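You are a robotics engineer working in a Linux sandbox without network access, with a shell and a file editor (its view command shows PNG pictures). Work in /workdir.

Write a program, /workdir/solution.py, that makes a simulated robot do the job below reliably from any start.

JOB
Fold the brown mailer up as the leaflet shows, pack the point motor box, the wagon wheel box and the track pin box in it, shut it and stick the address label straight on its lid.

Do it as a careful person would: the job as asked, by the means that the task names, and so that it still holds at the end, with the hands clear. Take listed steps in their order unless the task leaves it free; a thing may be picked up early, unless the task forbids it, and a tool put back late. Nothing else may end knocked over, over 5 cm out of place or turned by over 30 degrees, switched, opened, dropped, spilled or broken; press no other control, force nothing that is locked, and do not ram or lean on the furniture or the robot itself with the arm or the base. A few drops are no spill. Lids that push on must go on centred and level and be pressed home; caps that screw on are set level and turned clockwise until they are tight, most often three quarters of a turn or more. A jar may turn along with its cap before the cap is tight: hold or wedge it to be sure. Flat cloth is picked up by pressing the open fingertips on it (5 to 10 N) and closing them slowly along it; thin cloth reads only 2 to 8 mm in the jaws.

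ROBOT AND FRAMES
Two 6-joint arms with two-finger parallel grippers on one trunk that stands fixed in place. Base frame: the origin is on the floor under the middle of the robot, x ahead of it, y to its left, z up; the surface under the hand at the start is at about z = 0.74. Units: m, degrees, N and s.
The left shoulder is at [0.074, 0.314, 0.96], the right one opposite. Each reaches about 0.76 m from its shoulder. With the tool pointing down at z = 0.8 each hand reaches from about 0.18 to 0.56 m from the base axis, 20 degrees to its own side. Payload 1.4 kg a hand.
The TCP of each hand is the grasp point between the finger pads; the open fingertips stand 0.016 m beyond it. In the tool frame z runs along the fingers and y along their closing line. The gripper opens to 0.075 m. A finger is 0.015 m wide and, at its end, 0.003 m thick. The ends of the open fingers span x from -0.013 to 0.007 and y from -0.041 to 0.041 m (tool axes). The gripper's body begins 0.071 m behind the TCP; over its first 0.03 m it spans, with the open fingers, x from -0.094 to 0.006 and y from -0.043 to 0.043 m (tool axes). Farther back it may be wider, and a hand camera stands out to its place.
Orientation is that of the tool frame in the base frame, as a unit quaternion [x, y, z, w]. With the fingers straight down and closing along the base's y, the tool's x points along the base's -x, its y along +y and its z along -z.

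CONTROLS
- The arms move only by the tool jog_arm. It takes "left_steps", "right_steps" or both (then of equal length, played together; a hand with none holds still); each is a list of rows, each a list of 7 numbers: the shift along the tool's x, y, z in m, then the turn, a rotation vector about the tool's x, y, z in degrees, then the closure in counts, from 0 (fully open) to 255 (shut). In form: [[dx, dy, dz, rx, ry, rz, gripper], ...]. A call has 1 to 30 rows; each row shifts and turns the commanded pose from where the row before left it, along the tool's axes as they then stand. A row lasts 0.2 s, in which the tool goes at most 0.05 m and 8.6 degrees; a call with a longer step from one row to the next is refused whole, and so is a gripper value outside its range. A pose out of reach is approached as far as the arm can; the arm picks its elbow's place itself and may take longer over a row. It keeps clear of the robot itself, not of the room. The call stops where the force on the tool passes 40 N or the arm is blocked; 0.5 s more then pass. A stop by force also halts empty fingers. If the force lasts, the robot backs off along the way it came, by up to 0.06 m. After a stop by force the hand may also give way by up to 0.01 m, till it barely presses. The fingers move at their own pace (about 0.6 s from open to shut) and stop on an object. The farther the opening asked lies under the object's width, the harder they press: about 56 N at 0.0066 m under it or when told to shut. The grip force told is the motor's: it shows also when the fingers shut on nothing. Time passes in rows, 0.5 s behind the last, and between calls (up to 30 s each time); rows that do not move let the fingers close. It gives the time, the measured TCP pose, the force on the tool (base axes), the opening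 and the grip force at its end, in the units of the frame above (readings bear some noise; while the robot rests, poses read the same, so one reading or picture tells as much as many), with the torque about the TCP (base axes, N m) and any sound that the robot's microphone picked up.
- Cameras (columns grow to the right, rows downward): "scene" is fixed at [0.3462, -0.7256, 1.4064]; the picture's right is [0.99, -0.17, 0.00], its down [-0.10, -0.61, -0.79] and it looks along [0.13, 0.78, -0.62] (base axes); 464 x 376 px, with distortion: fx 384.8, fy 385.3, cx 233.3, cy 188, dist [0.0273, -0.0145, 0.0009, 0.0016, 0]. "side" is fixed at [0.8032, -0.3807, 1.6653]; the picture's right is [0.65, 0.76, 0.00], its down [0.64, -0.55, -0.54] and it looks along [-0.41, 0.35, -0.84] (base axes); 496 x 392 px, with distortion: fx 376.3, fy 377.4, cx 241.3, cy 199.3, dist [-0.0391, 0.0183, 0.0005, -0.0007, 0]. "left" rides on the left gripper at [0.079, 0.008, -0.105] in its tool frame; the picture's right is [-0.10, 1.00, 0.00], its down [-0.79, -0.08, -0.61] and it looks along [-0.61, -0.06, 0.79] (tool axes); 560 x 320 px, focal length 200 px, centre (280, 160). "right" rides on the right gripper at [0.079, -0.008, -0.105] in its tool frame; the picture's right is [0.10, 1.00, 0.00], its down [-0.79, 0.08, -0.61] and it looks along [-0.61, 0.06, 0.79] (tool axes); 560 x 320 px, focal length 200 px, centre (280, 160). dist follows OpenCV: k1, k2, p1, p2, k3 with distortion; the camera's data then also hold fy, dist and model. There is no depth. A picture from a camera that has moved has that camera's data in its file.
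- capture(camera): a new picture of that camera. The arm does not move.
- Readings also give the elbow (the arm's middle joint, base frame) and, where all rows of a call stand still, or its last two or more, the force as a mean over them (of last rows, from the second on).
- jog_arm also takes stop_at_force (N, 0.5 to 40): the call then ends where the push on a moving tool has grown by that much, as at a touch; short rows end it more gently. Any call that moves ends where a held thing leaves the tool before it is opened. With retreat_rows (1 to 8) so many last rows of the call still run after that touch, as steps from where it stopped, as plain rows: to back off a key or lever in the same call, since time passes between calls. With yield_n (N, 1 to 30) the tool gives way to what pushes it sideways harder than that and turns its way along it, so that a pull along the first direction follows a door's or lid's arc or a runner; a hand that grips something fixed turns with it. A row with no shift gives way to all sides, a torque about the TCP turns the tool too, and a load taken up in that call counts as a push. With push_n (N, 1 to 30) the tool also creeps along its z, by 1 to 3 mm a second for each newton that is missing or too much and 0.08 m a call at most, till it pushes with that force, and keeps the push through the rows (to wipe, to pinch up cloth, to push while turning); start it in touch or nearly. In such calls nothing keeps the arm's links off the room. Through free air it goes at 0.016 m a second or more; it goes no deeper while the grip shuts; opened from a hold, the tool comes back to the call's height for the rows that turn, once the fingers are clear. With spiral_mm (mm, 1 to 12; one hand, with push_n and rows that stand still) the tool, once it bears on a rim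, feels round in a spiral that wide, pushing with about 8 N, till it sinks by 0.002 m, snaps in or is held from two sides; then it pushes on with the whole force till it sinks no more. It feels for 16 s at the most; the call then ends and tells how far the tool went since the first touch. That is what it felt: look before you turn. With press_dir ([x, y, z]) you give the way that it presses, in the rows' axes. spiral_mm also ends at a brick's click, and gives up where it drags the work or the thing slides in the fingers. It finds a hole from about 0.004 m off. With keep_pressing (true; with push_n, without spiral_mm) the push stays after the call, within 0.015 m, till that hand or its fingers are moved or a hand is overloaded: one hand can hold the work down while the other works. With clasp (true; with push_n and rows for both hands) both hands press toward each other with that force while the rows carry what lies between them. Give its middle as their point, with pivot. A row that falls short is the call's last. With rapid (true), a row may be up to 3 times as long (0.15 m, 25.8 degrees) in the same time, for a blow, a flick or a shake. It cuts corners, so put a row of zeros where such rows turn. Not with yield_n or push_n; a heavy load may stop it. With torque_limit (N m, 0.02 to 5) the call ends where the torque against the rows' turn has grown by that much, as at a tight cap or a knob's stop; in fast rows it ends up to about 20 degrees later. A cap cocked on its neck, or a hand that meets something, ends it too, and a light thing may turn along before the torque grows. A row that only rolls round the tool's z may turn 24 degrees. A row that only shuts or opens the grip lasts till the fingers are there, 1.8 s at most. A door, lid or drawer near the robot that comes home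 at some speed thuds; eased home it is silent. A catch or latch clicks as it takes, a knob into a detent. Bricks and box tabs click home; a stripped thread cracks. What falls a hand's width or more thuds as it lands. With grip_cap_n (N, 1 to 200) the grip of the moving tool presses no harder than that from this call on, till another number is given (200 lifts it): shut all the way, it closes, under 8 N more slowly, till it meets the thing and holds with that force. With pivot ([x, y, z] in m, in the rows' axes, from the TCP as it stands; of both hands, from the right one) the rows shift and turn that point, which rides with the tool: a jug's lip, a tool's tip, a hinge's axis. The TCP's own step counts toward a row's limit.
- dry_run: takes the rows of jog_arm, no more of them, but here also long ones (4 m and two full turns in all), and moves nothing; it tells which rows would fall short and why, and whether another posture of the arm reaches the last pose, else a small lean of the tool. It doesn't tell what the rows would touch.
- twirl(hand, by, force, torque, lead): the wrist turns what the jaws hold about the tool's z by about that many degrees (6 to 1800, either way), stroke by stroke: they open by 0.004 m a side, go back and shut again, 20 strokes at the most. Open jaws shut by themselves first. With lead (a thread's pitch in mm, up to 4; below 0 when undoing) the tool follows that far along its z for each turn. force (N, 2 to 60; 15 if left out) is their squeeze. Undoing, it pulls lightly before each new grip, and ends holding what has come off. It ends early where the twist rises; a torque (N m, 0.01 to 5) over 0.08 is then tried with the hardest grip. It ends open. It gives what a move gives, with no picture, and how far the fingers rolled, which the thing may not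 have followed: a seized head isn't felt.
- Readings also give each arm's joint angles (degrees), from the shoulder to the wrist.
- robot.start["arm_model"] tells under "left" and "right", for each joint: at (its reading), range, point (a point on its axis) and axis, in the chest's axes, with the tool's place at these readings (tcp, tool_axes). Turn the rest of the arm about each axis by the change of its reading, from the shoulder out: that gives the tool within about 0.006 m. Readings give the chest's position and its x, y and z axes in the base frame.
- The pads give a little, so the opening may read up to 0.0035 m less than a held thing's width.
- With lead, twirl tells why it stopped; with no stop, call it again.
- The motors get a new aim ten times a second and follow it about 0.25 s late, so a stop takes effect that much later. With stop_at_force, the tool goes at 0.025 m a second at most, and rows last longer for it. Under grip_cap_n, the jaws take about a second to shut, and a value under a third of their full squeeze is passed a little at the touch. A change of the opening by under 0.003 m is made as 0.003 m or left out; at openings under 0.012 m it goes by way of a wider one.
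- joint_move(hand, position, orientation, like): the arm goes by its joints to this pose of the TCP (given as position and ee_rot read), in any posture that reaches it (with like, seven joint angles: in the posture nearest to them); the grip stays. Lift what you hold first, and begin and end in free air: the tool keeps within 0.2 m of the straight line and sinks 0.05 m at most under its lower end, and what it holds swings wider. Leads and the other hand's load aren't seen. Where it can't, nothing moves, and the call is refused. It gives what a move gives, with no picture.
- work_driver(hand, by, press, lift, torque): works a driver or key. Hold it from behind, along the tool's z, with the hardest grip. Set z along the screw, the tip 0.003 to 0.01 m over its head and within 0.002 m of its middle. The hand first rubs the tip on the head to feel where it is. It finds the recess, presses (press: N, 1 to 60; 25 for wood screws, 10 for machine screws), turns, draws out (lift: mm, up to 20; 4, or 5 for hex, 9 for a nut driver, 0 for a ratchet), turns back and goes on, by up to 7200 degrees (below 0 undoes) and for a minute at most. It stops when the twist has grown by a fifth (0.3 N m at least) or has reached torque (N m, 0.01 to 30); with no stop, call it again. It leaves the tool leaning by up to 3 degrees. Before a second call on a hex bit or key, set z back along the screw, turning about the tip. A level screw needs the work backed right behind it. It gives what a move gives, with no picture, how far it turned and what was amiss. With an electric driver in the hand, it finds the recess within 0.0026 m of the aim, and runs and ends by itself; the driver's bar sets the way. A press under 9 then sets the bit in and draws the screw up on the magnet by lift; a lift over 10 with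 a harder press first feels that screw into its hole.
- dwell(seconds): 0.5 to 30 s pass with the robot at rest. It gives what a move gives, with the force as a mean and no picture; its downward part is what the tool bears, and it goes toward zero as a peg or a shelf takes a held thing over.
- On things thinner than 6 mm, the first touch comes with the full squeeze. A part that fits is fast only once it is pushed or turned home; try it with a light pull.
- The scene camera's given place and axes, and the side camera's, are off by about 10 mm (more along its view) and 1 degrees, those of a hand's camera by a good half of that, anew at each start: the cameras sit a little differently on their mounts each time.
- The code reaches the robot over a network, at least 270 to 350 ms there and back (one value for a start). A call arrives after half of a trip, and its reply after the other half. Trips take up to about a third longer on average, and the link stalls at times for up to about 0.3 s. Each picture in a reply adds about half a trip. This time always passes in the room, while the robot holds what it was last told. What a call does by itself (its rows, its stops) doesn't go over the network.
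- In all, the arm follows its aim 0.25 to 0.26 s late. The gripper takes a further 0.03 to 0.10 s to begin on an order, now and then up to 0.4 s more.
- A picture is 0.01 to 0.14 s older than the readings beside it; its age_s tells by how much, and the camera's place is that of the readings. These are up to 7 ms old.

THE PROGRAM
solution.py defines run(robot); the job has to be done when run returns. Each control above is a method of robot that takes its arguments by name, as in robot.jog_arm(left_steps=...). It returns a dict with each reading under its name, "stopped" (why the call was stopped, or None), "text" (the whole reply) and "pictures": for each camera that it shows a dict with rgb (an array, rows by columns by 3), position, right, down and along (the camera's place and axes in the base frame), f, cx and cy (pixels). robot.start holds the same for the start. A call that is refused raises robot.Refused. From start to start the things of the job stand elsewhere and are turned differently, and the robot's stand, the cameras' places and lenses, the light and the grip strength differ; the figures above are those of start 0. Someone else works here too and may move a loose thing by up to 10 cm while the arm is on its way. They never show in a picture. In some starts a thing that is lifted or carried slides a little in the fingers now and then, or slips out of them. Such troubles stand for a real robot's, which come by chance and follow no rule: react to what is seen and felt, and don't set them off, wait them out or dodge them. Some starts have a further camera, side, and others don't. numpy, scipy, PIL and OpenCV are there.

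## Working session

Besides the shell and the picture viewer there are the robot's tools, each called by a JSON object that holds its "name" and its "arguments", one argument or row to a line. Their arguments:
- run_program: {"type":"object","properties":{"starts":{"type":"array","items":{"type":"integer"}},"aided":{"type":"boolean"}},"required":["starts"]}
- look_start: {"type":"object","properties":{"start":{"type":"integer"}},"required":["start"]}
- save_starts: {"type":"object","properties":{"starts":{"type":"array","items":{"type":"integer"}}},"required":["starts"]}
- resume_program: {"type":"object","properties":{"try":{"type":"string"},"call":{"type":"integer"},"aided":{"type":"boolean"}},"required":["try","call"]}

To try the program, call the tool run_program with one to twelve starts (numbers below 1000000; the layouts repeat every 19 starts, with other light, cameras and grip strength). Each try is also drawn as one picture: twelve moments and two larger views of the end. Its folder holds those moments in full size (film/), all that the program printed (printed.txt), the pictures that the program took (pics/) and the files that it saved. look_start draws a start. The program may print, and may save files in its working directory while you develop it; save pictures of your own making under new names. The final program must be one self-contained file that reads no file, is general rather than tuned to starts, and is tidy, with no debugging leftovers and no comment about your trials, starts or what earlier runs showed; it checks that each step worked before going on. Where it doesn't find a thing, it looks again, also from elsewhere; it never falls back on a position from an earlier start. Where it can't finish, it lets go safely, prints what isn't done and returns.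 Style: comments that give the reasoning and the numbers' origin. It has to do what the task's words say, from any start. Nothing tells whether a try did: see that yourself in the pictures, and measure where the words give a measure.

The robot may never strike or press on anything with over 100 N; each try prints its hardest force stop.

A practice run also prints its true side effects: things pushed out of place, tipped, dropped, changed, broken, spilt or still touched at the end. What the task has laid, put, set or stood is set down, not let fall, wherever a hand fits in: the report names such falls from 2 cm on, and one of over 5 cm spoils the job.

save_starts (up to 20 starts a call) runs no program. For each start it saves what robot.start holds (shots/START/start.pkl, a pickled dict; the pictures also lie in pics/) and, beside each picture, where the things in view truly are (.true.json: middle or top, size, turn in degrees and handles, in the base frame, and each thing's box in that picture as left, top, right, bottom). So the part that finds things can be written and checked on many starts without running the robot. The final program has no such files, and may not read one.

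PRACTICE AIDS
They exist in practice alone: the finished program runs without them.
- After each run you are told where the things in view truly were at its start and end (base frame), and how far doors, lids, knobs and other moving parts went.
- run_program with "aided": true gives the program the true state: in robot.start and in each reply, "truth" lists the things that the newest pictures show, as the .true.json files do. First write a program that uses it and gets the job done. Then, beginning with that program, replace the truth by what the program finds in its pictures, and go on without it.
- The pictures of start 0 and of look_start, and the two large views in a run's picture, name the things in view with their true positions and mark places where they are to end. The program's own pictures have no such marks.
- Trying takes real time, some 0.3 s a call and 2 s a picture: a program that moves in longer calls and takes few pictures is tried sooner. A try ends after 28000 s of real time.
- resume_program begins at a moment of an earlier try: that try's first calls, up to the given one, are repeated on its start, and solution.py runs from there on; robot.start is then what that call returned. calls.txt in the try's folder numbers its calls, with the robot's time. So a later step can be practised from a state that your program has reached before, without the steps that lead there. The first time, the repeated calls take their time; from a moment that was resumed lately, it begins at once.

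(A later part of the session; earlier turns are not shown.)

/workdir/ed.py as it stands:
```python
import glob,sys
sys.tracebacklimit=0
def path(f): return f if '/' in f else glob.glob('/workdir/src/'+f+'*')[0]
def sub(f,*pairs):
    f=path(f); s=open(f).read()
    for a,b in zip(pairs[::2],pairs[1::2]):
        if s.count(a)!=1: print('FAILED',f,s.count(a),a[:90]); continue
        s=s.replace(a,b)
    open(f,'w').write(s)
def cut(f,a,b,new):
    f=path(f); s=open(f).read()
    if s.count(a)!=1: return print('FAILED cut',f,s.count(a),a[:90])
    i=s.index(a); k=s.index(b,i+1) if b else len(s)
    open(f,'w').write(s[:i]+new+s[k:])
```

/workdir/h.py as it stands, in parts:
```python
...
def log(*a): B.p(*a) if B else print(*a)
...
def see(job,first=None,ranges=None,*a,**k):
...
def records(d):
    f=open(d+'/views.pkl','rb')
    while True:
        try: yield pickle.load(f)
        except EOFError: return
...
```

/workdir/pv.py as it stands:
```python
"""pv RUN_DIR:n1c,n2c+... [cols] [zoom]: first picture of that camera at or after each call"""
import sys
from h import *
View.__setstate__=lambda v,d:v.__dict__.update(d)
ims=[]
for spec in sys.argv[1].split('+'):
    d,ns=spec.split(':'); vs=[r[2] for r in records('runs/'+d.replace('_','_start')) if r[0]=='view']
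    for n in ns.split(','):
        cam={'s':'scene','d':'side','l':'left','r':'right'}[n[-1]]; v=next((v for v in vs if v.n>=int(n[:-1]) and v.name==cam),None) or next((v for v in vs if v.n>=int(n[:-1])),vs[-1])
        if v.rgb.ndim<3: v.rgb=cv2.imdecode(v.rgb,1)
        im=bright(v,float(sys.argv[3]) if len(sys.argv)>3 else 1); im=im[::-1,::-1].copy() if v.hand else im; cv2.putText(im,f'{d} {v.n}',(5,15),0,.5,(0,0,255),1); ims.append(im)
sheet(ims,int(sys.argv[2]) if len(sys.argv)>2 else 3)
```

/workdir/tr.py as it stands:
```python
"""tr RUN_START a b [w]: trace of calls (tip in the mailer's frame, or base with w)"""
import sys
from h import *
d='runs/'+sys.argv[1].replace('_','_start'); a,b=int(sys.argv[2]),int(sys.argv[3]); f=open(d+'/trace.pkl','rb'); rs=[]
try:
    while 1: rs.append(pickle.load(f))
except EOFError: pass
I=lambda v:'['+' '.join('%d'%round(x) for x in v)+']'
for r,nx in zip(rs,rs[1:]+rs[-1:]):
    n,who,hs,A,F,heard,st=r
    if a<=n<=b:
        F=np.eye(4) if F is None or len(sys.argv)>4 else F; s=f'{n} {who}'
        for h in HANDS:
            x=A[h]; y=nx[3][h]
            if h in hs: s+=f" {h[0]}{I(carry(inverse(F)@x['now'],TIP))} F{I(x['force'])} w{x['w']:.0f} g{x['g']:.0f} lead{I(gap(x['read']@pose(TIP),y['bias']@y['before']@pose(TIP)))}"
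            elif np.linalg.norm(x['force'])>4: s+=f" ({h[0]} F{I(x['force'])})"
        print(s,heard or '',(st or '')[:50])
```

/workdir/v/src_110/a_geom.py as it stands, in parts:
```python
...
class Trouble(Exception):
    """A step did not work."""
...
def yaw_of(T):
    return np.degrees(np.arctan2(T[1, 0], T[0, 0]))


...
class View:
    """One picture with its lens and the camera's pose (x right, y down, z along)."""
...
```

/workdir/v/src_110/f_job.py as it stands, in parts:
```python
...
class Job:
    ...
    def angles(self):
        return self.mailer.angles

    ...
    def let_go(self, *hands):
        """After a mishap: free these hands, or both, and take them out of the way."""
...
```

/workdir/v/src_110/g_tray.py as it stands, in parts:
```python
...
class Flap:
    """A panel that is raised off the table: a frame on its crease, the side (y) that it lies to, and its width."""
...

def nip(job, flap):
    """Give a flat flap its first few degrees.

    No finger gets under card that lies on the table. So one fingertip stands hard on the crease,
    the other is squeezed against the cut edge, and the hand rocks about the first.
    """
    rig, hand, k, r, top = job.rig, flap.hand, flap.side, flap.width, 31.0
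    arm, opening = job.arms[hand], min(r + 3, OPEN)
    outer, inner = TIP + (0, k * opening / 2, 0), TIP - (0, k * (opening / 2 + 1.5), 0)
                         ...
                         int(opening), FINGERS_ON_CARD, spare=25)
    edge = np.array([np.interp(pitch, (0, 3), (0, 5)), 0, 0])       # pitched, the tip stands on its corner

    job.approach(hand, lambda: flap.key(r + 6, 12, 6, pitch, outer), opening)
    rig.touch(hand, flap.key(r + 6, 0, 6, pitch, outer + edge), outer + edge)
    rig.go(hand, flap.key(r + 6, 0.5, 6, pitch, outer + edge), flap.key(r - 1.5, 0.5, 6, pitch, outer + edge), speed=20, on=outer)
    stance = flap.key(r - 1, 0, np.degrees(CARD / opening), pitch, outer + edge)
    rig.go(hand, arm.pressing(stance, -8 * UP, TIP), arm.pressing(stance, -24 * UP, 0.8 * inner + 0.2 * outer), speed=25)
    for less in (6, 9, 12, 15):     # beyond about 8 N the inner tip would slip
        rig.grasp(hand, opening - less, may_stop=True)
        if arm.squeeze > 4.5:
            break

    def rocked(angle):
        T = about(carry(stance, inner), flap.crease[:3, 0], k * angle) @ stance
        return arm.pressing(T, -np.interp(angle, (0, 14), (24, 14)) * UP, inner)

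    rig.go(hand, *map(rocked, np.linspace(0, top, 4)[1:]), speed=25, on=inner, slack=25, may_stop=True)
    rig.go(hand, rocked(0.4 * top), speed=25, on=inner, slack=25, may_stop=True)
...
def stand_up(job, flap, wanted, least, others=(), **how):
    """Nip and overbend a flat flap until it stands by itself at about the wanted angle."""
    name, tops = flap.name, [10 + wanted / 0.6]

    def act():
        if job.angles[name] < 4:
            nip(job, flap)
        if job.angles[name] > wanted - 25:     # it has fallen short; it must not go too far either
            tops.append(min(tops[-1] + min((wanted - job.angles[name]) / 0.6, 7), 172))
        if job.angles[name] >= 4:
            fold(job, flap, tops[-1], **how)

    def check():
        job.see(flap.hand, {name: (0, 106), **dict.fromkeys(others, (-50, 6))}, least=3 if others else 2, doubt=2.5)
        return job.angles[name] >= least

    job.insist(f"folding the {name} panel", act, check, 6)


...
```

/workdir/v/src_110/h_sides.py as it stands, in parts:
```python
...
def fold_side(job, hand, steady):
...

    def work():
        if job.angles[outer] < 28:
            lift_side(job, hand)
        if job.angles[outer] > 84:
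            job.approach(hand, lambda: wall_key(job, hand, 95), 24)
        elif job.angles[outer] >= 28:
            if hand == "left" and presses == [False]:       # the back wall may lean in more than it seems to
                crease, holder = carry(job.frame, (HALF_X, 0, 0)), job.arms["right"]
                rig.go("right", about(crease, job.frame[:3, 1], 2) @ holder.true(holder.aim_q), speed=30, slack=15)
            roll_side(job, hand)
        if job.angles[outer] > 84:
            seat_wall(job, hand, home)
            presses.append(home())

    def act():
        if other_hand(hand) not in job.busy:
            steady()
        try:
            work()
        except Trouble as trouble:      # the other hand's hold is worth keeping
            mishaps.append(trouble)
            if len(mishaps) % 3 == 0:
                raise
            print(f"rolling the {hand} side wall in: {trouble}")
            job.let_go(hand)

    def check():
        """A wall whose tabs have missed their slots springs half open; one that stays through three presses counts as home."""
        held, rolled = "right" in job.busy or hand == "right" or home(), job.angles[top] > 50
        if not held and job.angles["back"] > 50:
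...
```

```bash
cd /workdir && cat > e1.py <<'EOF'
from ed import *
sub('g_tray','''np.interp(angle, (0, 14), (24, 14))''','''np.interp(angle, (0, 14), (24, NIPF))''','''def nip(job, flap):''','''NIPF = 14
def nip(job, flap):''')
EOF
python3 e1.py; cat > b1.txt <<'EOF'
H.lib.NIPF=24
hand='left'; k=1
for i in range(3): nip(job,Flap(job,"front",hand,-HALF_X,35*k,-90*k,-k,72.6))
EOF
./mk 111_136:back "$(cat b1.txt)"
```

```text
111_136 ['CHECK back 307 467s cp']
```

{"name": "resume_program", "arguments": {
  "try": "111_start136",
  "call": 307,
  "aided": true
}}

```text
start 136: the program ran to its end; ended at 485 s after 48 calls; force stops 0; side effects: none; picture: runs/113_start136/film.png
truly, at the start (base frame, m): brown mailer middle [0.43, -0.065, 0.741], turned -92.0 degrees; point motor box middle [0.617, 0.411, 0.754], turned 9.0 degrees; brown mailer inside top [0.434, -0.065, 0.743], turned -92.0 degrees; wagon wheel box middle [0.631, 0.33, 0.754], turned 9.0 degrees; track pin box middle [0.644, 0.249, 0.754], turned 9.0 degrees; address label middle [0.527, -0.446, 0.815], turned -95.0 degrees; brown mailer right inner wall middle [0.421, -0.274, 0.741], turned to 0.0 degrees (shut 90.0, open 0.0); brown mailer right wall top middle [0.423, -0.235, 0.741], turned to 0.0 degrees (shut 90.0, open 0.0); brown mailer right front ear middle [0.333, -0.177, 0.741], turned to -0.0 degrees (shut 90.0, open 0.0); label feeder middle [0.569, -0.45, 0.777], turned -95.0 degrees; brown mailer right outer wall middle [0.424, -0.195, 0.741], turned to -0.0 degrees (shut 90.0, open 0.0); brown mailer right back ear middle [0.517, -0.184, 0.741], turned to 0.0 degrees (shut 90.0, open 0.0); brown mailer front wall middle [0.337, -0.062, 0.741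], turned to 0.0 degrees (shut 90.0, open 0.0); order board middle [0.63, 0.332, 0.743], turned 9.0 degrees
truly, at the end (base frame, m): brown mailer middle [0.457, 0.001, 0.742], turned -90.0 degrees; point motor box middle [0.617, 0.411, 0.754], turned 9.0 degrees; brown mailer inside top [0.461, 0.001, 0.743], turned -90.0 degrees; wagon wheel box middle [0.631, 0.33, 0.754], turned 9.0 degrees; track pin box middle [0.644, 0.249, 0.754], turned 9.0 degrees; address label middle [0.527, -0.446, 0.815], turned -95.0 degrees; brown mailer front wall middle [0.367, 0.001, 0.754], turned to 20.6 degrees (shut 90.0, open 0.0); brown mailer left front ear middle [0.368, 0.116, 0.754], turned to 0.5 degrees (shut 90.0, open 0.0); brown mailer right front ear middle [0.368, -0.114, 0.754], turned to 0.7 degrees (shut 90.0, open 0.0); brown mailer left outer wall middle [0.457, 0.131, 0.742], turned to 0.2 degrees (shut 90.0, open 0.0); brown mailer left back ear middle [0.528, 0.089, 0.782], turned to 93.1 degrees (shut 90.0, open 0.0); brown mailer left wall top middle [0.457, 0.17, 0.742], turned to 0.4 degrees (shut 90.0, open 0.0); brown mailer back wall middle [0.544, 0.0, 0.762], turned to 34.9 degrees (shut 90.0, open 0.0); brown mailer right outer wall middle [0.457, -0.129, 0.742], turned to 0.0 degrees (shut 90.0, open 0.0); brown mailer right back ear middle [0.528, -0.09, 0.782], turned to 89.5 degrees (shut 90.0, open 0.0); brown mailer left inner wall middle [0.458, 0.21, 0.742], turned to -0.0 degrees (shut 90.0, open 0.0)
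truly, parts that move: brown mailer right inner wall turns from 90 (shut) to 0 (open) degrees: 0 at the start, 0 to 0 on the way, 0 at the end; brown mailer right wall top turns from 90 (shut) to 0 (open) degrees: 0 at the start, 0 to 0.8 on the way, 0.8 at the end; brown mailer right front ear turns from 90 (shut) to 0 (open) degrees: -0 at the start, -0 to 0.7 on the way, 0.7 at the end; brown mailer right outer wall turns from 90 (shut) to 0 (open) degrees: -0 at the start, -0 to 0.2 on the way, 0 at the end; brown mailer right back ear turns from 90 (shut) to 0 (open) degrees: 0 at the start, 0 to 89.5 on the way, 89.5 at the end; brown mailer front wall turns from 90 (shut) to 0 (open) degrees: 0 at the start, 0 to 47.7 on the way, 20.6 at the end; brown mailer left outer wall turns from 90 (shut) to 0 (open) degrees: 0 at the start, 0 to 0.4 on the way, 0.2 at the end; brown mailer left wall top turns from 90 (shut) to 0 (open) degrees: 0.6 at the start, 0.4 to 0.6 on the way, 0.4 at the end
```

```bash
cd /workdir && cut -c1-150 runs/113_start136/log.txt; python3 tr.py 113_136 300 400 | grep -E 'nip:1(0[3-9]|1[0-4])'
```

```text
[324] nip 2v 0.93/364 moved[ 2.9 -0.5 -0.2] e[-1.  1.  0.]  front=10/10
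[338] nip 2v 0.95/370  e[-1.  2. -0.]  front=17/17
[355] nip 2v 0.95/366  e[-1.  1. -0.]  front=20/21
316 nip:103 body0:9 l[-92 28 0] F[3 -1 19] w74 g0 lead[-15 10 -9 2 3 0]  
317 grasp:389 nip:105 l[-93 28 0] F[1 0 19] w70 g3 lead[-14 10 -9 2 3 0]  
318 grasp:389 nip:105 l[-93 29 0] F[-1 0 19] w68 g8 lead[-15 9 -9 2 3 0]  
319 nip:113 body0:9 l[-85 29 20] F[-2 0 13] w68 g7 lead[12 -1 -15 -1 -3 -2]  
320 nip:114 body0:9 l[-92 28 9] F[0 -1 17] w68 g8 lead[-6 7 -9 1 1 0]  
331 nip:103 body0:9 l[-93 29 1] F[3 1 17] w74 g0 lead[-15 10 -10 2 3 0]  
332 grasp:389 nip:105 l[-93 29 1] F[1 0 18] w70 g5 lead[-14 10 -10 2 3 0]  
333 nip:113 body0:9 l[-85 31 20] F[-2 0 14] w70 g1 lead[12 -2 -15 -1 -3 -1]  
334 nip:114 body0:9 l[-92 29 9] F[-1 -1 19] w70 g2 lead[-6 5 -9 1 1 0]  
348 nip:103 body0:9 l[-93 29 0] F[0 1 17] w74 g0 lead[-16 9 -9 2 3 0]  
349 grasp:389 nip:105 l[-93 29 0] F[0 0 19] w70 g5 lead[-16 9 -9 2 3 0]  
350 nip:113 body0:9 l[-85 29 19] F[0 0 16] w69 g0 lead[11 -2 -15 -1 -3 -1]  
351 nip:114 body0:9 l[-91 29 9] F[0 -2 18] w70 g3 lead[-7 5 -8 1 1 0]  
```

```bash
cd /workdir && cat > e1.py <<'EOF'
from ed import *
sub('g_tray','''(24, NIPF))''','''(24, 21))''','''NIPF = 14
''','','''    for less in (6, 9, 12, 15):     # beyond about 8 N the inner tip would slip''','''    for less in (6, 9, 12, 15):     # beyond about 10 N the inner tip would slip''','arm.squeeze > 4.5:','arm.squeeze > 5.5:',
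'''panel", act, check, 6)''','''panel", act, check, 10)''')
EOF
python3 e1.py; ./lg 111_135 twisted left 40 170; ./lg 111_131 wings shut 40 170; ./lg 111_134 wings shut 40 170
```

```text
CHECK twisted 450 708s cpu40 [370 -7] 0
[452] approach 1v 0.86/144 e[3 -2 0] back=35/35
[464] hold_back_up 2v 0.74/364 e[3 -2 -0] back=87/87
[467] hold_back_up 2v 0.77/355 e[3 -2 0] back=88/88
 !! rolling the left side wall in: the left hand has shut to 0 mm, not on what it should hold
[484] check 4v 0.55/490 moved[-13.5 6.2 -2.7] e[4 -3 -0] back=88/55 Louter=-1 Ltop=1
[489] approach 4v 0.55/449 e[2 -3 -0] back=88/55
 !! rolling the left side wall in: the left hand has shut to 0 mm, not on what it should hold
[505] check 4v 0.57/493 e[3 -2 0] back=88/55 Louter=-1 Ltop=1
[510] approach 4v 0.55/454 e[2 -2 0] back=88/55
 !! rolling the left side wall in: the left hand has shut to 0 mm, not on what it should hold
[528] check 4v 0.87/1283 moved[-8.1 -12.1 -0.4] e[-7 -1 -0] TILT36 back=41 Louter=-0/0 Ltop=0/0 RFear=90/84
[529] take_front 1v 0.88/414 e[-8 -2 -0] TILT36 RFear=90/84
[531] approach 1v 0.86/175 e[-8 -3 -0] TILT36 front=86/81 RFear=90/84
[540] approach 1v 0.83/154 e[2 -1 0] front=86/81 RFear=90/84
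[552] approach 1v 0.63/99 moved[0.4 -3.7 0 ] e[2 -3 0] back=37/37 RFear=90/84
[566] hold_back_up 2v 0.77/381 e[2 -2 -0] TILT2 back=89/88 RFear=90/84
[568] approach 1v 0.80/251 e[3 -2 -0] RFear=90/84
[585] lift_side 4v 0.67/603 moved[-0.2 -2.9 1.8] e[-0 -2 1] TILT4 Louter=35 Ltop=6/9 Linner=5/10 RFear=90/84
[587] approach 1v 0.60/127 e[1 -2 1] TILT4 Louter=35/30 Linner=5/10 RFear=90/84
 NOTE 610 heard click, click
[614] check 2v 0.70/292 moved[4.5 2.4 -5.8] e[3 -1 0] Louter=90/90 RFear=90/84
CHECK left 614 1071s cpu67 [371 -15] -4
CHECK wings 825 1417s cpu69 [459 -10] 1
[828] approach 1v 0.77/74 e[-1 -3 1]
[837] approach 2v 0.69/319 moved[1.5 2.9 0.2] e[1 -0 1] lid=41/38 tuck=-3/-1
[849] check 3v 0.82/682 moved[0.5 -3.6 -1.2] e[2 -1 1] lid=37/36 tuck=53/52
CHECK tuck 849 1457s cpu73 [460 -12] 0
[855] approach 4v 0.46/440 moved[10.9 -7.8 0.1] e[-0 -1 1] lid=37/68
[860] approach 4v 0.48/443 moved[10.7 -7.4 1.6] e[1 -1 1] lid=37/70
[865] approach 4v 0.47/425 moved[10.9 -6 1.5] e[2 -0 1] lid=37/70
 !! shutting the lid: it does not stay where it was seen
[871] check 3v 0.76/500 e[2 -1 0] lid=55/54 tuck=52/52
[873] approach 1v 0.80/193 moved[-2.6 3.1 -0 ] e[-1 2 0] lid=56/54 tuck=51/52
[885] reset_lid 2v 0.81/435 moved[6.8 1.2 -0.4] e[1 0 -0] lid=39/38 tuck=49/50
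[887] approach 1v 0.86/96 moved[0.5 -3 -0.2] e[1 -3 -0]
[894] approach 1v 0.97/94 e[-0 -4 -0]
[903] look 3v 0.73/299 moved[1.3 2.7 0.2] e[2 -1 1] lid=53/52 tuck=86/87
 felt 0 53.4 84.5
 steer 0 54.9 [8 -2.4 0.1] [-21.7 20.2]
[908] look 4v 0.75/387 moved[6.4 2 -2.8] e[0 -2 1] lid=57/55 tuck=103/103
 felt 0 56.9 100.5
 steer 0 46.4 [13 -6.7 4.5] [-6.7 1.8]
[913] look 4v 0.67/310 moved[7.5 3.5 -4.6] e[-0 -2 0] lid=55/53 tuck=107/106
 felt 0 55.1 104.0
 steer 0 38.6 [16.8 -14.1 6.4] [-2.9 3.7]
[918] look 4v 0.79/385 e[1 -2 -0] lid=45/44 tuck=118/121
 felt 0 44.5 118.3
 steer 0 39.8 [5 -9.7 0.5] [14.6 17.3]
[923] look 4v 0.73/410 moved[-2.9 0.5 -0.5] e[0 -1 0] lid=64/62 tuck=134/124
 felt 0 64.1 130.4
[930] approach 1v 0.82/200 e[0 -2 0] tuck=90/96
 bear 0 10 [-2.1 1.4 5.5] 828.1
 bear 0 10 [-0.8 1 6.9] 827.8
 bear 0 10 [0 0.8 8.8] 827.4
[945] check 4v 0.77/723 e[1 -1 0] lid=89/91 tuck=90/88
CHECK shut 945 1632s cpu96 [473 -2] -7
CHECK wings 745 1273s cpu64 [454 -9] -1
[748] approach 1v 0.95/81 e[1 -7 1]
[758] approach 1v 0.74/159 moved[-1.1 3.2 -0.5] e[-0 -4 1] lid=40/38 tuck=-2/-1
[770] check 2v 0.78/346 e[2 -4 0] lid=37/36 tuck=50/50
CHECK tuck 770 1318s cpu67 [455 -10] -2
[776] approach 4v 0.47/496 moved[12.1 -9.2 1.2] e[1 -6 0] lid=37/70
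[781] approach 4v 0.46/477 moved[13 -9.8 1.3] e[14 -16 2] lid=37/71
[786] approach 4v 0.45/457 moved[12.5 -8.1 1.7] e[26 -24 3] lid=37/72
 !! shutting the lid: it does not stay where it was seen
[791] check 2v 0.83/317 moved[2.8 3.3 -2.2] e[29 -20 1] lid=57 tuck=49/49
[794] approach 2v 0.78/478 e[1 -3 0] lid=56/55 tuck=49/49
[808] reset_lid 2v 0.80/501 e[2 -4 1] lid=37/36 tuck=50/50
[810] approach 1v 0.73/71 e[2 -5 1]
[827] look 4v 0.73/312 e[0 -6 0] lid=54/53 tuck=84/84
 felt 0 54.2 82.7
 steer 0 54.3 [8.5 -1.1 -0.2] [-23.3 20.2]
[832] look 4v 0.72/301 moved[4.1 0.5 -1 ] e[2 -5 0] lid=58/55 tuck=103/103
 felt 0 58.2 100.3
 steer 0 41.4 [13.6 -2.6 3.2] [-6.9 -0.8]
[837] look 4v 0.76/306 moved[9 2.9 -4.8] e[1 -5 1] lid=54/52 tuck=104/105
 felt 0 53.8 102.8
 steer 0 33.7 [15 -9.4 2.8] [-4 7.1]
[842] look 4v 0.73/284 e[1 -6 1] lid=48/47 tuck=106/115
 felt 0 48.4 112.2
 steer 0 31.6 [5.4 -7.4 -0.2] [7 13.2]
[847] look 4v 0.76/322 e[0 -5 1] lid=69/68 tuck=121/119
 felt 0 69.4 117.9
[854] approach 1v 0.78/205 e[2 -6 1]
 bear 0 10 [-0.3 1.5 4.3] 827.9
 bear 0 10 [-1.2 3 8.7] 827.2
[868] check 4v 0.80/842 e[3 -5 1] lid=89/92 tuck=90/88
CHECK shut 868 1495s cpu90 [468 -9] -7
```

```bash
cd /workdir && python3 tr.py 111_135 453 484 | cut -c1-160; python3 pv.py 111_135:466s,466r,482r,483s 2
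```

```text
453 approach:175 stroke:220 (l F[0 3 11]) r[85 -93 81] F[-2 1 0] w22 g0 lead[0 3 0 0 0 0]  
454 settle:386 approach:176 (l F[1 3 11]) r[86 -90 81] F[0 0 1] w22 g0 lead[-1 3 0 0 1 0]  
455 settle:386 approach:176 (l F[-1 4 11]) r[85 -90 81] F[-3 -1 0] w22 g0 lead[-2 3 0 0 0 0]  
456 stroke:222 hold_back_up:137 (l F[0 4 11]) r[83 -90 48] F[1 1 0] w22 g0 lead[-1 3 -1 0 0 0]  
457 settle:386 stroke:223 (l F[0 4 11]) r[83 -89 46] F[0 0 1] w22 g0 lead[-1 2 -1 0 0 0]  
458 settle:386 stroke:223 (l F[0 2 12]) r[83 -90 45] F[2 0 0] w22 g0 lead[0 2 1 0 0 0]  
459 settle:386 stroke:223 (l F[1 3 12]) r[83 -89 45] F[3 1 -1] w22 g0 lead[0 2 2 0 0 0]  
460 grasp:389 pinch:393 (l F[0 3 11]) r[84 -89 47] F[-1 -1 0] w2 g55 lead[-1 2 0 0 0 0]  
461 stroke:226 hold_back_up:137 (l F[-1 1 11]) r[37 -89 49] F[1 1 0] w2 g56 lead[1 1 1 0 0 0]  
462 lift:246 hold_back_up:138 l[-15 152 33] F[1 1 -1] w0 g42 lead[1 0 2 0 0 0]  
465 hold_back_up:144 fold_sides:239 r[36 -88 49] F[0 0 1] w2 g55 lead[1 1 1 0 0 0]  
468 travel:133 approach:168 l[-15 241 25] F[1 0 1] w30 g0 lead[0 2 -1 0 0 0]  
470 approach:175 lift_side:40 l[-16 241 23] F[2 0 0] w30 g0 lead[1 3 1 0 0 0]  
471 settle:386 approach:176 l[-16 244 23] F[-1 0 0] w30 g0 lead[1 3 2 0 0 0]  
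472 settle:386 approach:176 l[-15 244 24] F[0 0 -1] w30 g0 lead[2 3 2 0 0 0]  
473 lift_side:41 fold_side:185 r[37 -95 49] F[0 1 1] w4 g2 lead[-1 1 1 1 0 0]  
474 lift_side:42 fold_side:185 l[-14 223 30] F[0 1 0] w30 g0 lead[1 0 3 0 0 0]  
475 lift_side:43 fold_side:185 r[37 -86 50] F[0 -1 1] w2 g55 lead[-1 -2 0 -1 0 0]  
476 lift_side:44 fold_side:185 l[-14 201 59] F[1 1 0] w30 g0 lead[1 0 3 0 0 1]  
477 grasp:389 pinch:393 l[-15 200 60] F[1 0 0] w0 g43 lead[1 1 3 0 0 0]  
478 let_go:265 fold_side:207 l[-15 202 60] F[0 0 0] w14 g0 lead[1 1 2 0 0 0]  
479 let_go:272 fold_side:207 l[-16 220 100] F[0 1 -1] w14 g0 lead[2 2 3 0 0 0]  
480 travel:133 park:162 l[-47 376 207] F[0 0 -1] w14 g0 lead[0 3 3 0 0 0]  
```

View /workdir/v/a.png

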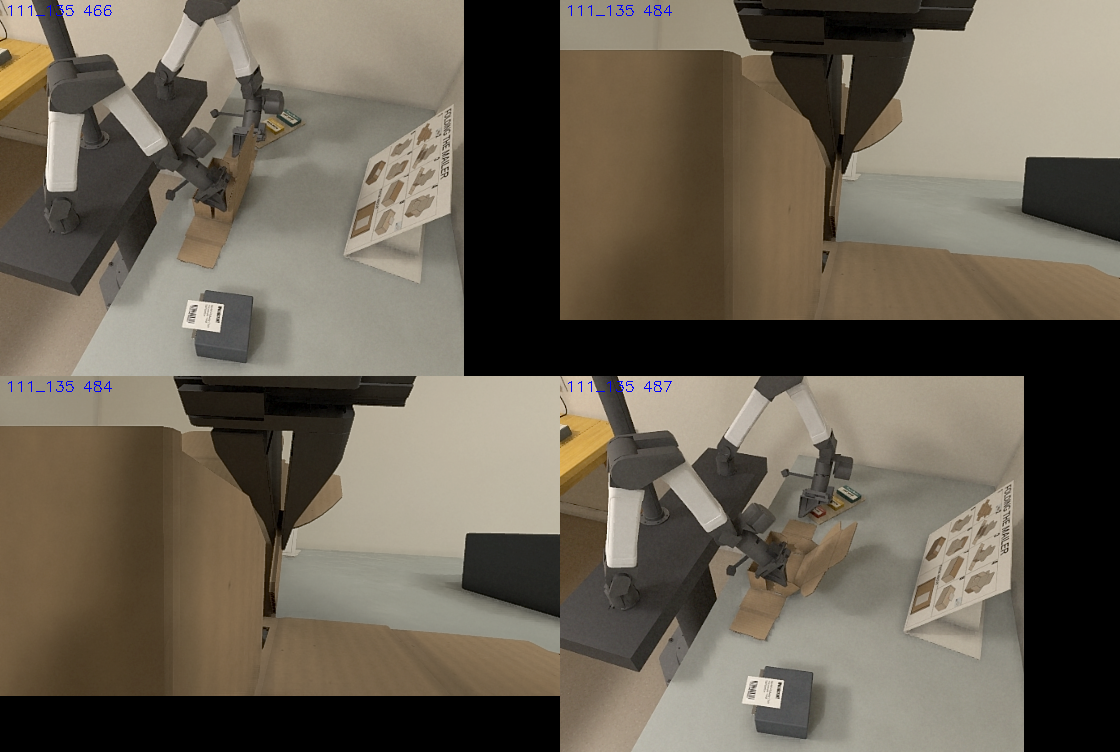

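```bash
cd /workdir && cat > e1.py <<'EOF'
from ed import *
sub('h_sides','''    def work():
        if job.angles[outer] < 28:''','''    def sunk():
        """Whether the back wall has slipped in the right hand, so that the side wall would miss its ear."""
        if hand == "left":
            job.see(ranges={"back": (40, 97)}, least=2)
        return job.angles["back"] < UPRIGHT - 7

    def work():
        if job.angles[outer] < 28:''','''        elif job.angles[outer] >= 28:
''','''        elif job.angles[outer] >= 28:
            if sunk():
                raise Trouble("the back wall has sunk")
''','''            if len(mishaps) % 3 == 0:
                raise
            print(f"rolling the {hand} side wall in: {trouble}")
            job.let_go(hand)
''','''            job.let_go(hand)
            if len(mishaps) % 3 == 0 or sunk():
                raise
            print(f"rolling the {hand} side wall in: {trouble}")
''')
EOF
python3 e1.py; cat > t99.py <<'EOF'
"""when did the board/feeder/leaflet move"""
from h import *
import re
View.__setstate__=lambda v,d:setattr(v,'raw',d)
for d in sorted(sum((glob.glob(f'runs/{r}_start*') for r in sys.argv[1:]),[])):
    L=open(d+'/log.txt').read(); C=[(int(n),t) for t,n in re.findall(r'CHECK (\w+) (\d+)',L)]; last={}; out=[]
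    for r in records(d):
        if r[0]=='view':
            for k,t in r[3].items():
                if any(w in k for w in('board','feeder','leaflet')):
                    p=np.r_[np.array(t['centre'][:2])*1000,t['yaw']]; q,n0=last.setdefault(k,(p,0)); e=p-q; e[2]=(e[2]+90)%180-90
                    if abs(e).max()>6: out.append(f"{k.split()[-1]}{e.round()}@{n0}-{r[1]}({next((t for n,t in C if n>=r[1]),'')})"); last[k]=(p,r[1])
                    elif t['n']==r[1]: last[k]=(q,r[1])
    if out: print(d[5:],*out)
EOF
python3 t99.py 098 108 109 110 111
```

```text
108_start101 board[-1.  7. -3.]@114-546(twisted)
111_start128 board[26.  4. 12.]@194-663(motor)
111_start133 board[ 7.  0. -1.]@619-755(shut)
```

```bash
cd /workdir && ./lg 111_128 cal motor 60 150 | cut -c1-140; python3 - <<'EOF'
from h import *
View.__setstate__=lambda v,d:setattr(v,'raw',d)
last={}
for r in records('runs/111_start128'):
    if r[0]=='view' and r[1]<700:
        for k,t in r[3].items():
            if 'box' in k or 'board' in k:
                p=np.r_[np.array(t['centre'][:2])*1000,t['yaw']]
                if k not in last or abs(p-last[k]).max()>2: print(r[1],r[2].raw['name'],k,p); last[k]=p
EOF
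```

```text
CHECK cal 35 64s cpu8 [250 -17] -12
MODE 2
 bear 0 14 [2.2 0.6 14.5] 758.7
[73] check 1v 0.95/220 e[0 0 -0] 
[127] check 1v 0.99/229 e[1 -0 0] 
[143] nip 4v 0.94/637 moved[-0.3 -2.7 0.1] e[1 1 0] LBear=9/10
[163] fold 1v 0.76/72 moved[-1.3 -3.5 0.6] e[-0 -1 1] LBear=152/160
[171] check 2v 0.98/405 moved[0.9 2.6 -0.6] e[1 1 0] LBear=92/93
[191] nip 4v 0.94/924 e[1 -1 -1] RBear=9/11
[210] fold 1v 0.77/87 e[0 1 -1] RBear=152/158
[218] check 2v 0.92/443 e[1 -1 -1] RBear=90/93
CHECK ears 218 335s cpu19 [330 1] 1
[234] check 2v 0.90/433 e[1 -0 -0] back=27/27
[236] approach 1v 0.81/120 e[-1 -1 -1] back=27/27
[251] check 2v 0.85/372 e[-0 -1 -0] back=39/39
 bear 0 5 [-0.5 -1.2 6.1] 757.9
[290] check 1v 0.87/277 e[2 -2 -0] 
[337] check 1v 0.97/231 e[2 -3 -1] 
[371] check 1v 0.94/217 e[2 -2 0] 
CHECK back 371 575s cpu28 [428 -22] 0
[388] nip 2v 0.88/374 e[1 -0 0] front=12/12
[415] check 2v 0.87/403 moved[2.9 0.2 1.3] e[1 0 -0] front=47/47
[434] fold 1v 0.72/82 moved[3.2 -3.1 2.7] e[-2 -0 0] front=150/142 LFear=0/-9 RFear=0/-9
[444] check 4v 0.81/728 e[1 0 0] front=85/86 LFear=-12/-13 RFear=1/-13
[454] approach 1v 0.87/153 moved[0.1 3.1 -0 ] e[1 2 0] RFear=1/-13
[464] fold 2v 0.77/331 moved[-0.6 -2.9 -0.1] e[0 -0 0] front=155/147 LFear=-12/-24 RFear=1/-24
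[474] check 4v 0.82/711 e[1 0 0] front=90/91 LFear=-24/-25 RFear=-24/-25
CHECK front 474 749s cpu41 [439 -25] 4
[475] take_front 1v 0.82/268 e[2 -1 0] 
[491] check 1v 0.78/307 e[1 -2 -1] 
[501] approach 1v 0.89/141 moved[1.8 3.8 0.1] e[2 1 0] LFear=-25/-25
[513] check 4v 0.86/935 e[0 -1 -1] front=90/90 LFear=88/89
[523] approach 1v 0.94/136 e[1 1 -1] RFear=-25/-25
[537] check 4v 0.81/988 e[1 0 -1] front=89/89 RFear=89/90
CHECK twisted 537 897s cpu52 [369 -27] -1
[539] approach 1v 0.79/131 e[-0 -2 -0] back=34/34
[548] hold_back_up 2v 0.82/390 e[1 -0 -1] back=89/89
[567] lift_side 4v 0.72/585 moved[-2.4 -3.4 2.6] e[0 -0 0] TILT2 Louter=34 Ltop=7/9
[569] approach 1v 0.74/161 e[1 1 0] TILT2 
 STOP 574 stopped in row 6 (left hand): the held thing left the tool; the commanded pose is now the measured one
 NOTE 583 heard click, click
[587] check 2v 0.74/307 e[1 1 0] Louter=91/90
CHECK left 587 1029s cpu56 [367 -31] 0
[589] approach 1v 0.73/206 e[3 2 0]
[603] approach 1v 0.83/240 moved[-0.7 -2.5 0 ] e[1 0 0]
[620] lift_side 4v 0.50/443 moved[3.2 3 -1.4] e[-3 0 -1] TILT5 Router=39 Rtop=9/8
[625] approach 4v 0.50/429 e[-3 4 -0] TILT5
 STOP 632 stopped in row 6 (right hand): the held thing left the tool; the commanded pose is now the measured one
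 NOTE 640 heard click, click
[644] check 2v 0.66/268 e[1 -1 -1] Router=90/90
CHECK tray 646 1182s cpu64 [365 24] 1
[649] approach 1v 0.71/203 e[2 1 -0]
[661] check 1v 0.63/255 e[2 1 -0]
 grip 6 point motor box 0.0 -0.8 50
 grip 6 point motor box 0.0 -0.8 50
 bias 9 left [-4 3 9 2 0 1] [1 1 -1]
[680] approach 1v 0.97/172 e[1 0 -0]
 slid 0 [2 0 0]
[696] approach 1v 0.81/197 e[1 1 -0]
 inside 0 2223.6
3 scene point motor box [435. 436.   2.]
3 scene wagon wheel box [439. 354.   2.]
3 scene track pin box [442. 273.   2.]
3 scene order board [438. 356.   2.]
277 scene track pin box [446. 273.   4.]
280 scene point motor box [442. 436.  10.]
280 scene wagon wheel box [456. 355.  10.]
280 scene track pin box [470. 274.  10.]
282 scene point motor box [445. 436.  14.]
282 scene wagon wheel box [465. 356.  14.]
282 scene track pin box [484. 277.  14.]
663 left order board [464. 360.  14.]
680 left point motor box [451.  -9.   0.]
680 left wagon wheel box [465. 359.  13.]
685 left point motor box [454. -13.   1.]
```

```bash
cd /workdir && cat src/c_mailer.py | head -40; python3 - <<'EOF'
from h import *
for d in sorted(glob.glob('runs/11[01]_start*')):
    n,job,T=pickle.load(open(d+'/ck_cal.pkl','rb')); t=T.get('order board'); F=job.board.frame
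    print(d[5:], None if F is None or not t else (F[:2,3]-np.array(t['centre'][:2])*1000).round(), None if F is None or not t else round((yaw_of(F)-t['yaw']+90)%180-90), t and t.get('size'))
EOF
python3 tr.py 111_128 252 290 w | cut -c1-140; python3 pv.py 111_128:250s,277s,282s 3 1.2
```

```text
# ---------------------------------------------------------------- the mailer

# The mailer's frame lies on the table under the middle of its floor: x runs from the front wall
# to the lid, y to the left. The blank's measures are taken from pictures of it lying flat.
CARD = 3.0
HALF_X, HALF_Y = 56.5, 93.3         # the floor, crease to crease
WALL = 73.2                         # height of a wall, crease to crease
EAR_Y, LID_Y, LID = 90.0, 82.0, 110.0
TOP = 76.0                          # height of the shut lid's upper face
STRIP, INNER = 6.8, 71.0            # the top and the inner leaf of a side wall


def mirrored(half):
    return half + [(x, -y) for x, y in half[::-1]]


def blank():
    """Panels as name: (parent, point on the crease, crease axis, convex outline), parents first.

    Floor and back wall share a crease that always lies on the table, so both count their angle from the table.
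    """
    mid, back, top = CARD / 2, HALF_X + WALL, HALF_Y + WALL
    panels = {"floor": (None, (HALF_X, 0, 0), (0, 1, 0), mirrored([(-HALF_X, HALF_Y), (HALF_X, HALF_Y)])),
              "front": ("floor", (-HALF_X, 0, mid), (0, 1, 0), mirrored([(-129.1, EAR_Y), (-HALF_X, EAR_Y)])),
              "back": (None, (HALF_X, 0, mid), (0, -1, 0), mirrored([(HALF_X, EAR_Y), (back, EAR_Y)])),
              "lid": ("back", (back, 0, mid), (0, -1, 0), mirrored([(back, LID_Y), (back + LID, LID_Y)])),
              "tuck": ("lid", (back + LID, 0, mid), (0, -1, 0),
                       mirrored([(back + LID, 77.4), (290, 77.4), (302.6, 72.3), (307.9, 59.5)]))}
    ear = [(60.5, EAR_Y), (60.5, 142.1), (111.5, 142.1), (126.3, 118), (127.3, EAR_Y)]
    wing = [(133, LID_Y), (138, 100), (151, 121.5), (165, 134.5), (181, 146), (211, 146), (234, LID_Y)]
    for hand, s in SIDE.items():
        for name, parent, y, outline in (
                ("front ear", "front", EAR_Y, [(-x, y) for x, y in ear]),
                ("back ear", "back", EAR_Y, ear),
                ("outer", "floor", HALF_Y, [(-58, HALF_Y), (-58, top), (58, top), (58, HALF_Y)]),
                ("top", hand + " outer", top, [(-53, top), (-53, top + STRIP), (53, top + STRIP), (53, top)]),
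                ("inner", hand + " top", top + STRIP, [(-52.7, top + STRIP), (-51.8, top + STRIP + INNER),
                                                       (51.8, top + STRIP + INNER), (52.7, top + STRIP)]),
110_start115 [-4. -4.] 0 [0.11, 0.24, 0.006]
110_start116 [3. 1.] 0 [0.11, 0.24, 0.006]
110_start117 [3. 6.] -1 [0.11, 0.24, 0.006]
110_start118 None None None
110_start119 [-0.  4.] 0 [0.11, 0.24, 0.006]
110_start120 [ 0. -1.] 0 [0.11, 0.24, 0.006]
110_start121 [2. 1.] 0 [0.11, 0.24, 0.006]
110_start122 [0. 2.] 0 [0.11, 0.24, 0.006]
110_start124 [0. 2.] 0 [0.11, 0.24, 0.006]
110_start125 [3. 1.] -1 [0.11, 0.24, 0.006]
110_start126 [-0. -2.] 1 [0.11, 0.24, 0.006]
110_start127 [-2.  4.] 1 [0.11, 0.24, 0.006]
111_start128 [5. 4.] 0 [0.11, 0.24, 0.006]
111_start129 [4. 3.] -1 [0.11, 0.24, 0.006]
111_start130 [5. 2.] 0 [0.11, 0.24, 0.006]
111_start131 [ 0. -1.] 1 [0.11, 0.24, 0.006]
111_start132 [-1.  0.] 0 [0.11, 0.24, 0.006]
111_start133 [3. 4.] -1 [0.11, 0.24, 0.006]
111_start134 [-4. -4.] 1 [0.11, 0.24, 0.006]
111_start135 [5. 0.] 0 [0.11, 0.24, 0.006]
111_start136 [5. 5.] 0 [0.11, 0.24, 0.006]
111_start137 [2. 2.] 0 [0.11, 0.24, 0.006]
111_start138 [-1.  4.] 0 [0.11, 0.24, 0.006]
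111_start139 [ 2. -0.] 0 [0.11, 0.24, 0.006]
252 travel:133 approach:168 r[329 -127 755] F[0 1 -2] w0 g40 lead[0 2 1 0 0 0]  
254 approach:175 slide:37 r[329 -127 754] F[0 1 0] w0 g40 lead[1 2 2 0 0 0]  
255 settle:386 approach:176 r[330 -125 756] F[0 0 0] w0 g40 lead[1 2 2 0 0 0]  
256 touch:356 press:241 r[328 -127 744] F[0 0 0] w0 g40 lead[1 1 0 0 0 0]  
257 bear:350 touch:357 r[328 -127 742] F[-1 -1 3] w0 g40 lead[1 1 0 0 0 0]  
258 bear:350 touch:357 r[328 -127 742] F[1 -1 2] w0 g40 lead[1 1 0 0 0 0]  
259 bear:350 touch:357 r[328 -127 742] F[0 -1 6] w0 g40 lead[1 1 -1 0 0 0]  
260 travel:133 approach:168 l[322 131 760] F[0 0 1] w0 g40 lead[1 0 -4 0 0 1] (r F[-2 -2 6])  
262 approach:175 slide:37 l[323 132 759] F[0 0 1] w0 g41 lead[1 1 -3 0 0 0] (r F[-2 -1 6])  
263 settle:386 approach:176 l[324 133 755] F[0 0 1] w0 g40 lead[1 0 -2 0 0 0] (r F[-1 -1 6])  
264 settle:386 approach:176 l[324 133 755] F[0 0 0] w0 g41 lead[0 0 -1 0 0 0] (r F[-1 -2 7])  
265 settle:386 approach:176 l[322 133 755] F[1 0 0] w0 g41 lead[1 0 0 0 0 0] (r F[-1 -2 6])  
266 touch:356 press:241 l[319 139 742] F[-1 1 10] w0 g41 lead[-1 2 -4 1 0 0] (r F[-2 -1 6])  
267 bear:350 touch:357 l[318 139 741] F[0 2 14] w0 g40 lead[0 2 -5 1 0 0] (r F[-1 -1 6])  
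268 slide:50 slide:63 l[320 140 744] F[-4 2 16] w0 g41 lead[13 2 -6 1 -3 0] (r F[-1 -2 5])  
270 slide:50 slide:63 l[323 140 744] F[-5 1 9] w0 g41 lead[26 2 -5 1 -6 0] (r F[-1 -2 6])  
272 slide:50 slide:63 l[327 141 743] F[-7 2 14] w0 g40 lead[35 1 -7 1 -8 0] (r F[-1 -1 7])  
274 slide:50 slide:63 l[332 140 743] F[-8 2 15] w0 g41 lead[40 1 -7 1 -9 1] (r F[-1 -1 6])  
276 slide:50 slide:63 l[341 141 744] F[-6 0 11] w0 g40 lead[38 1 -7 1 -9 1] (r F[0 -2 6])  
278 lift:246 slide:64 (l F[-7 1 13]) r[331 -124 770] F[1 -1 -1] w0 g40 lead[2 1 1 0 0 0]  
279 slide:50 slide:65 l[373 130 744] F[-6 3 13] w0 g41 lead[31 -1 -6 0 -7 1]  
281 slide:50 slide:65 l[403 117 744] F[-4 3 12] w0 g41 lead[25 -2 -6 0 -6 1]  
283 slide:50 slide:65 l[435 103 744] F[-4 2 9] w0 g41 lead[17 -2 -6 0 -4 1]  
285 slide:50 slide:65 l[446 93 744] F[-5 5 13] w0 g41 lead[17 -6 -6 -1 -4 1]  
287 slide:50 slide:65 l[447 91 744] F[-4 4 14] w0 g40 lead[15 -8 -7 -1 -3 1]  
289 lift:246 slide:66 l[450 87 771] F[1 -1 -1] w0 g41 lead[0 0 1 0 0 0]  
```

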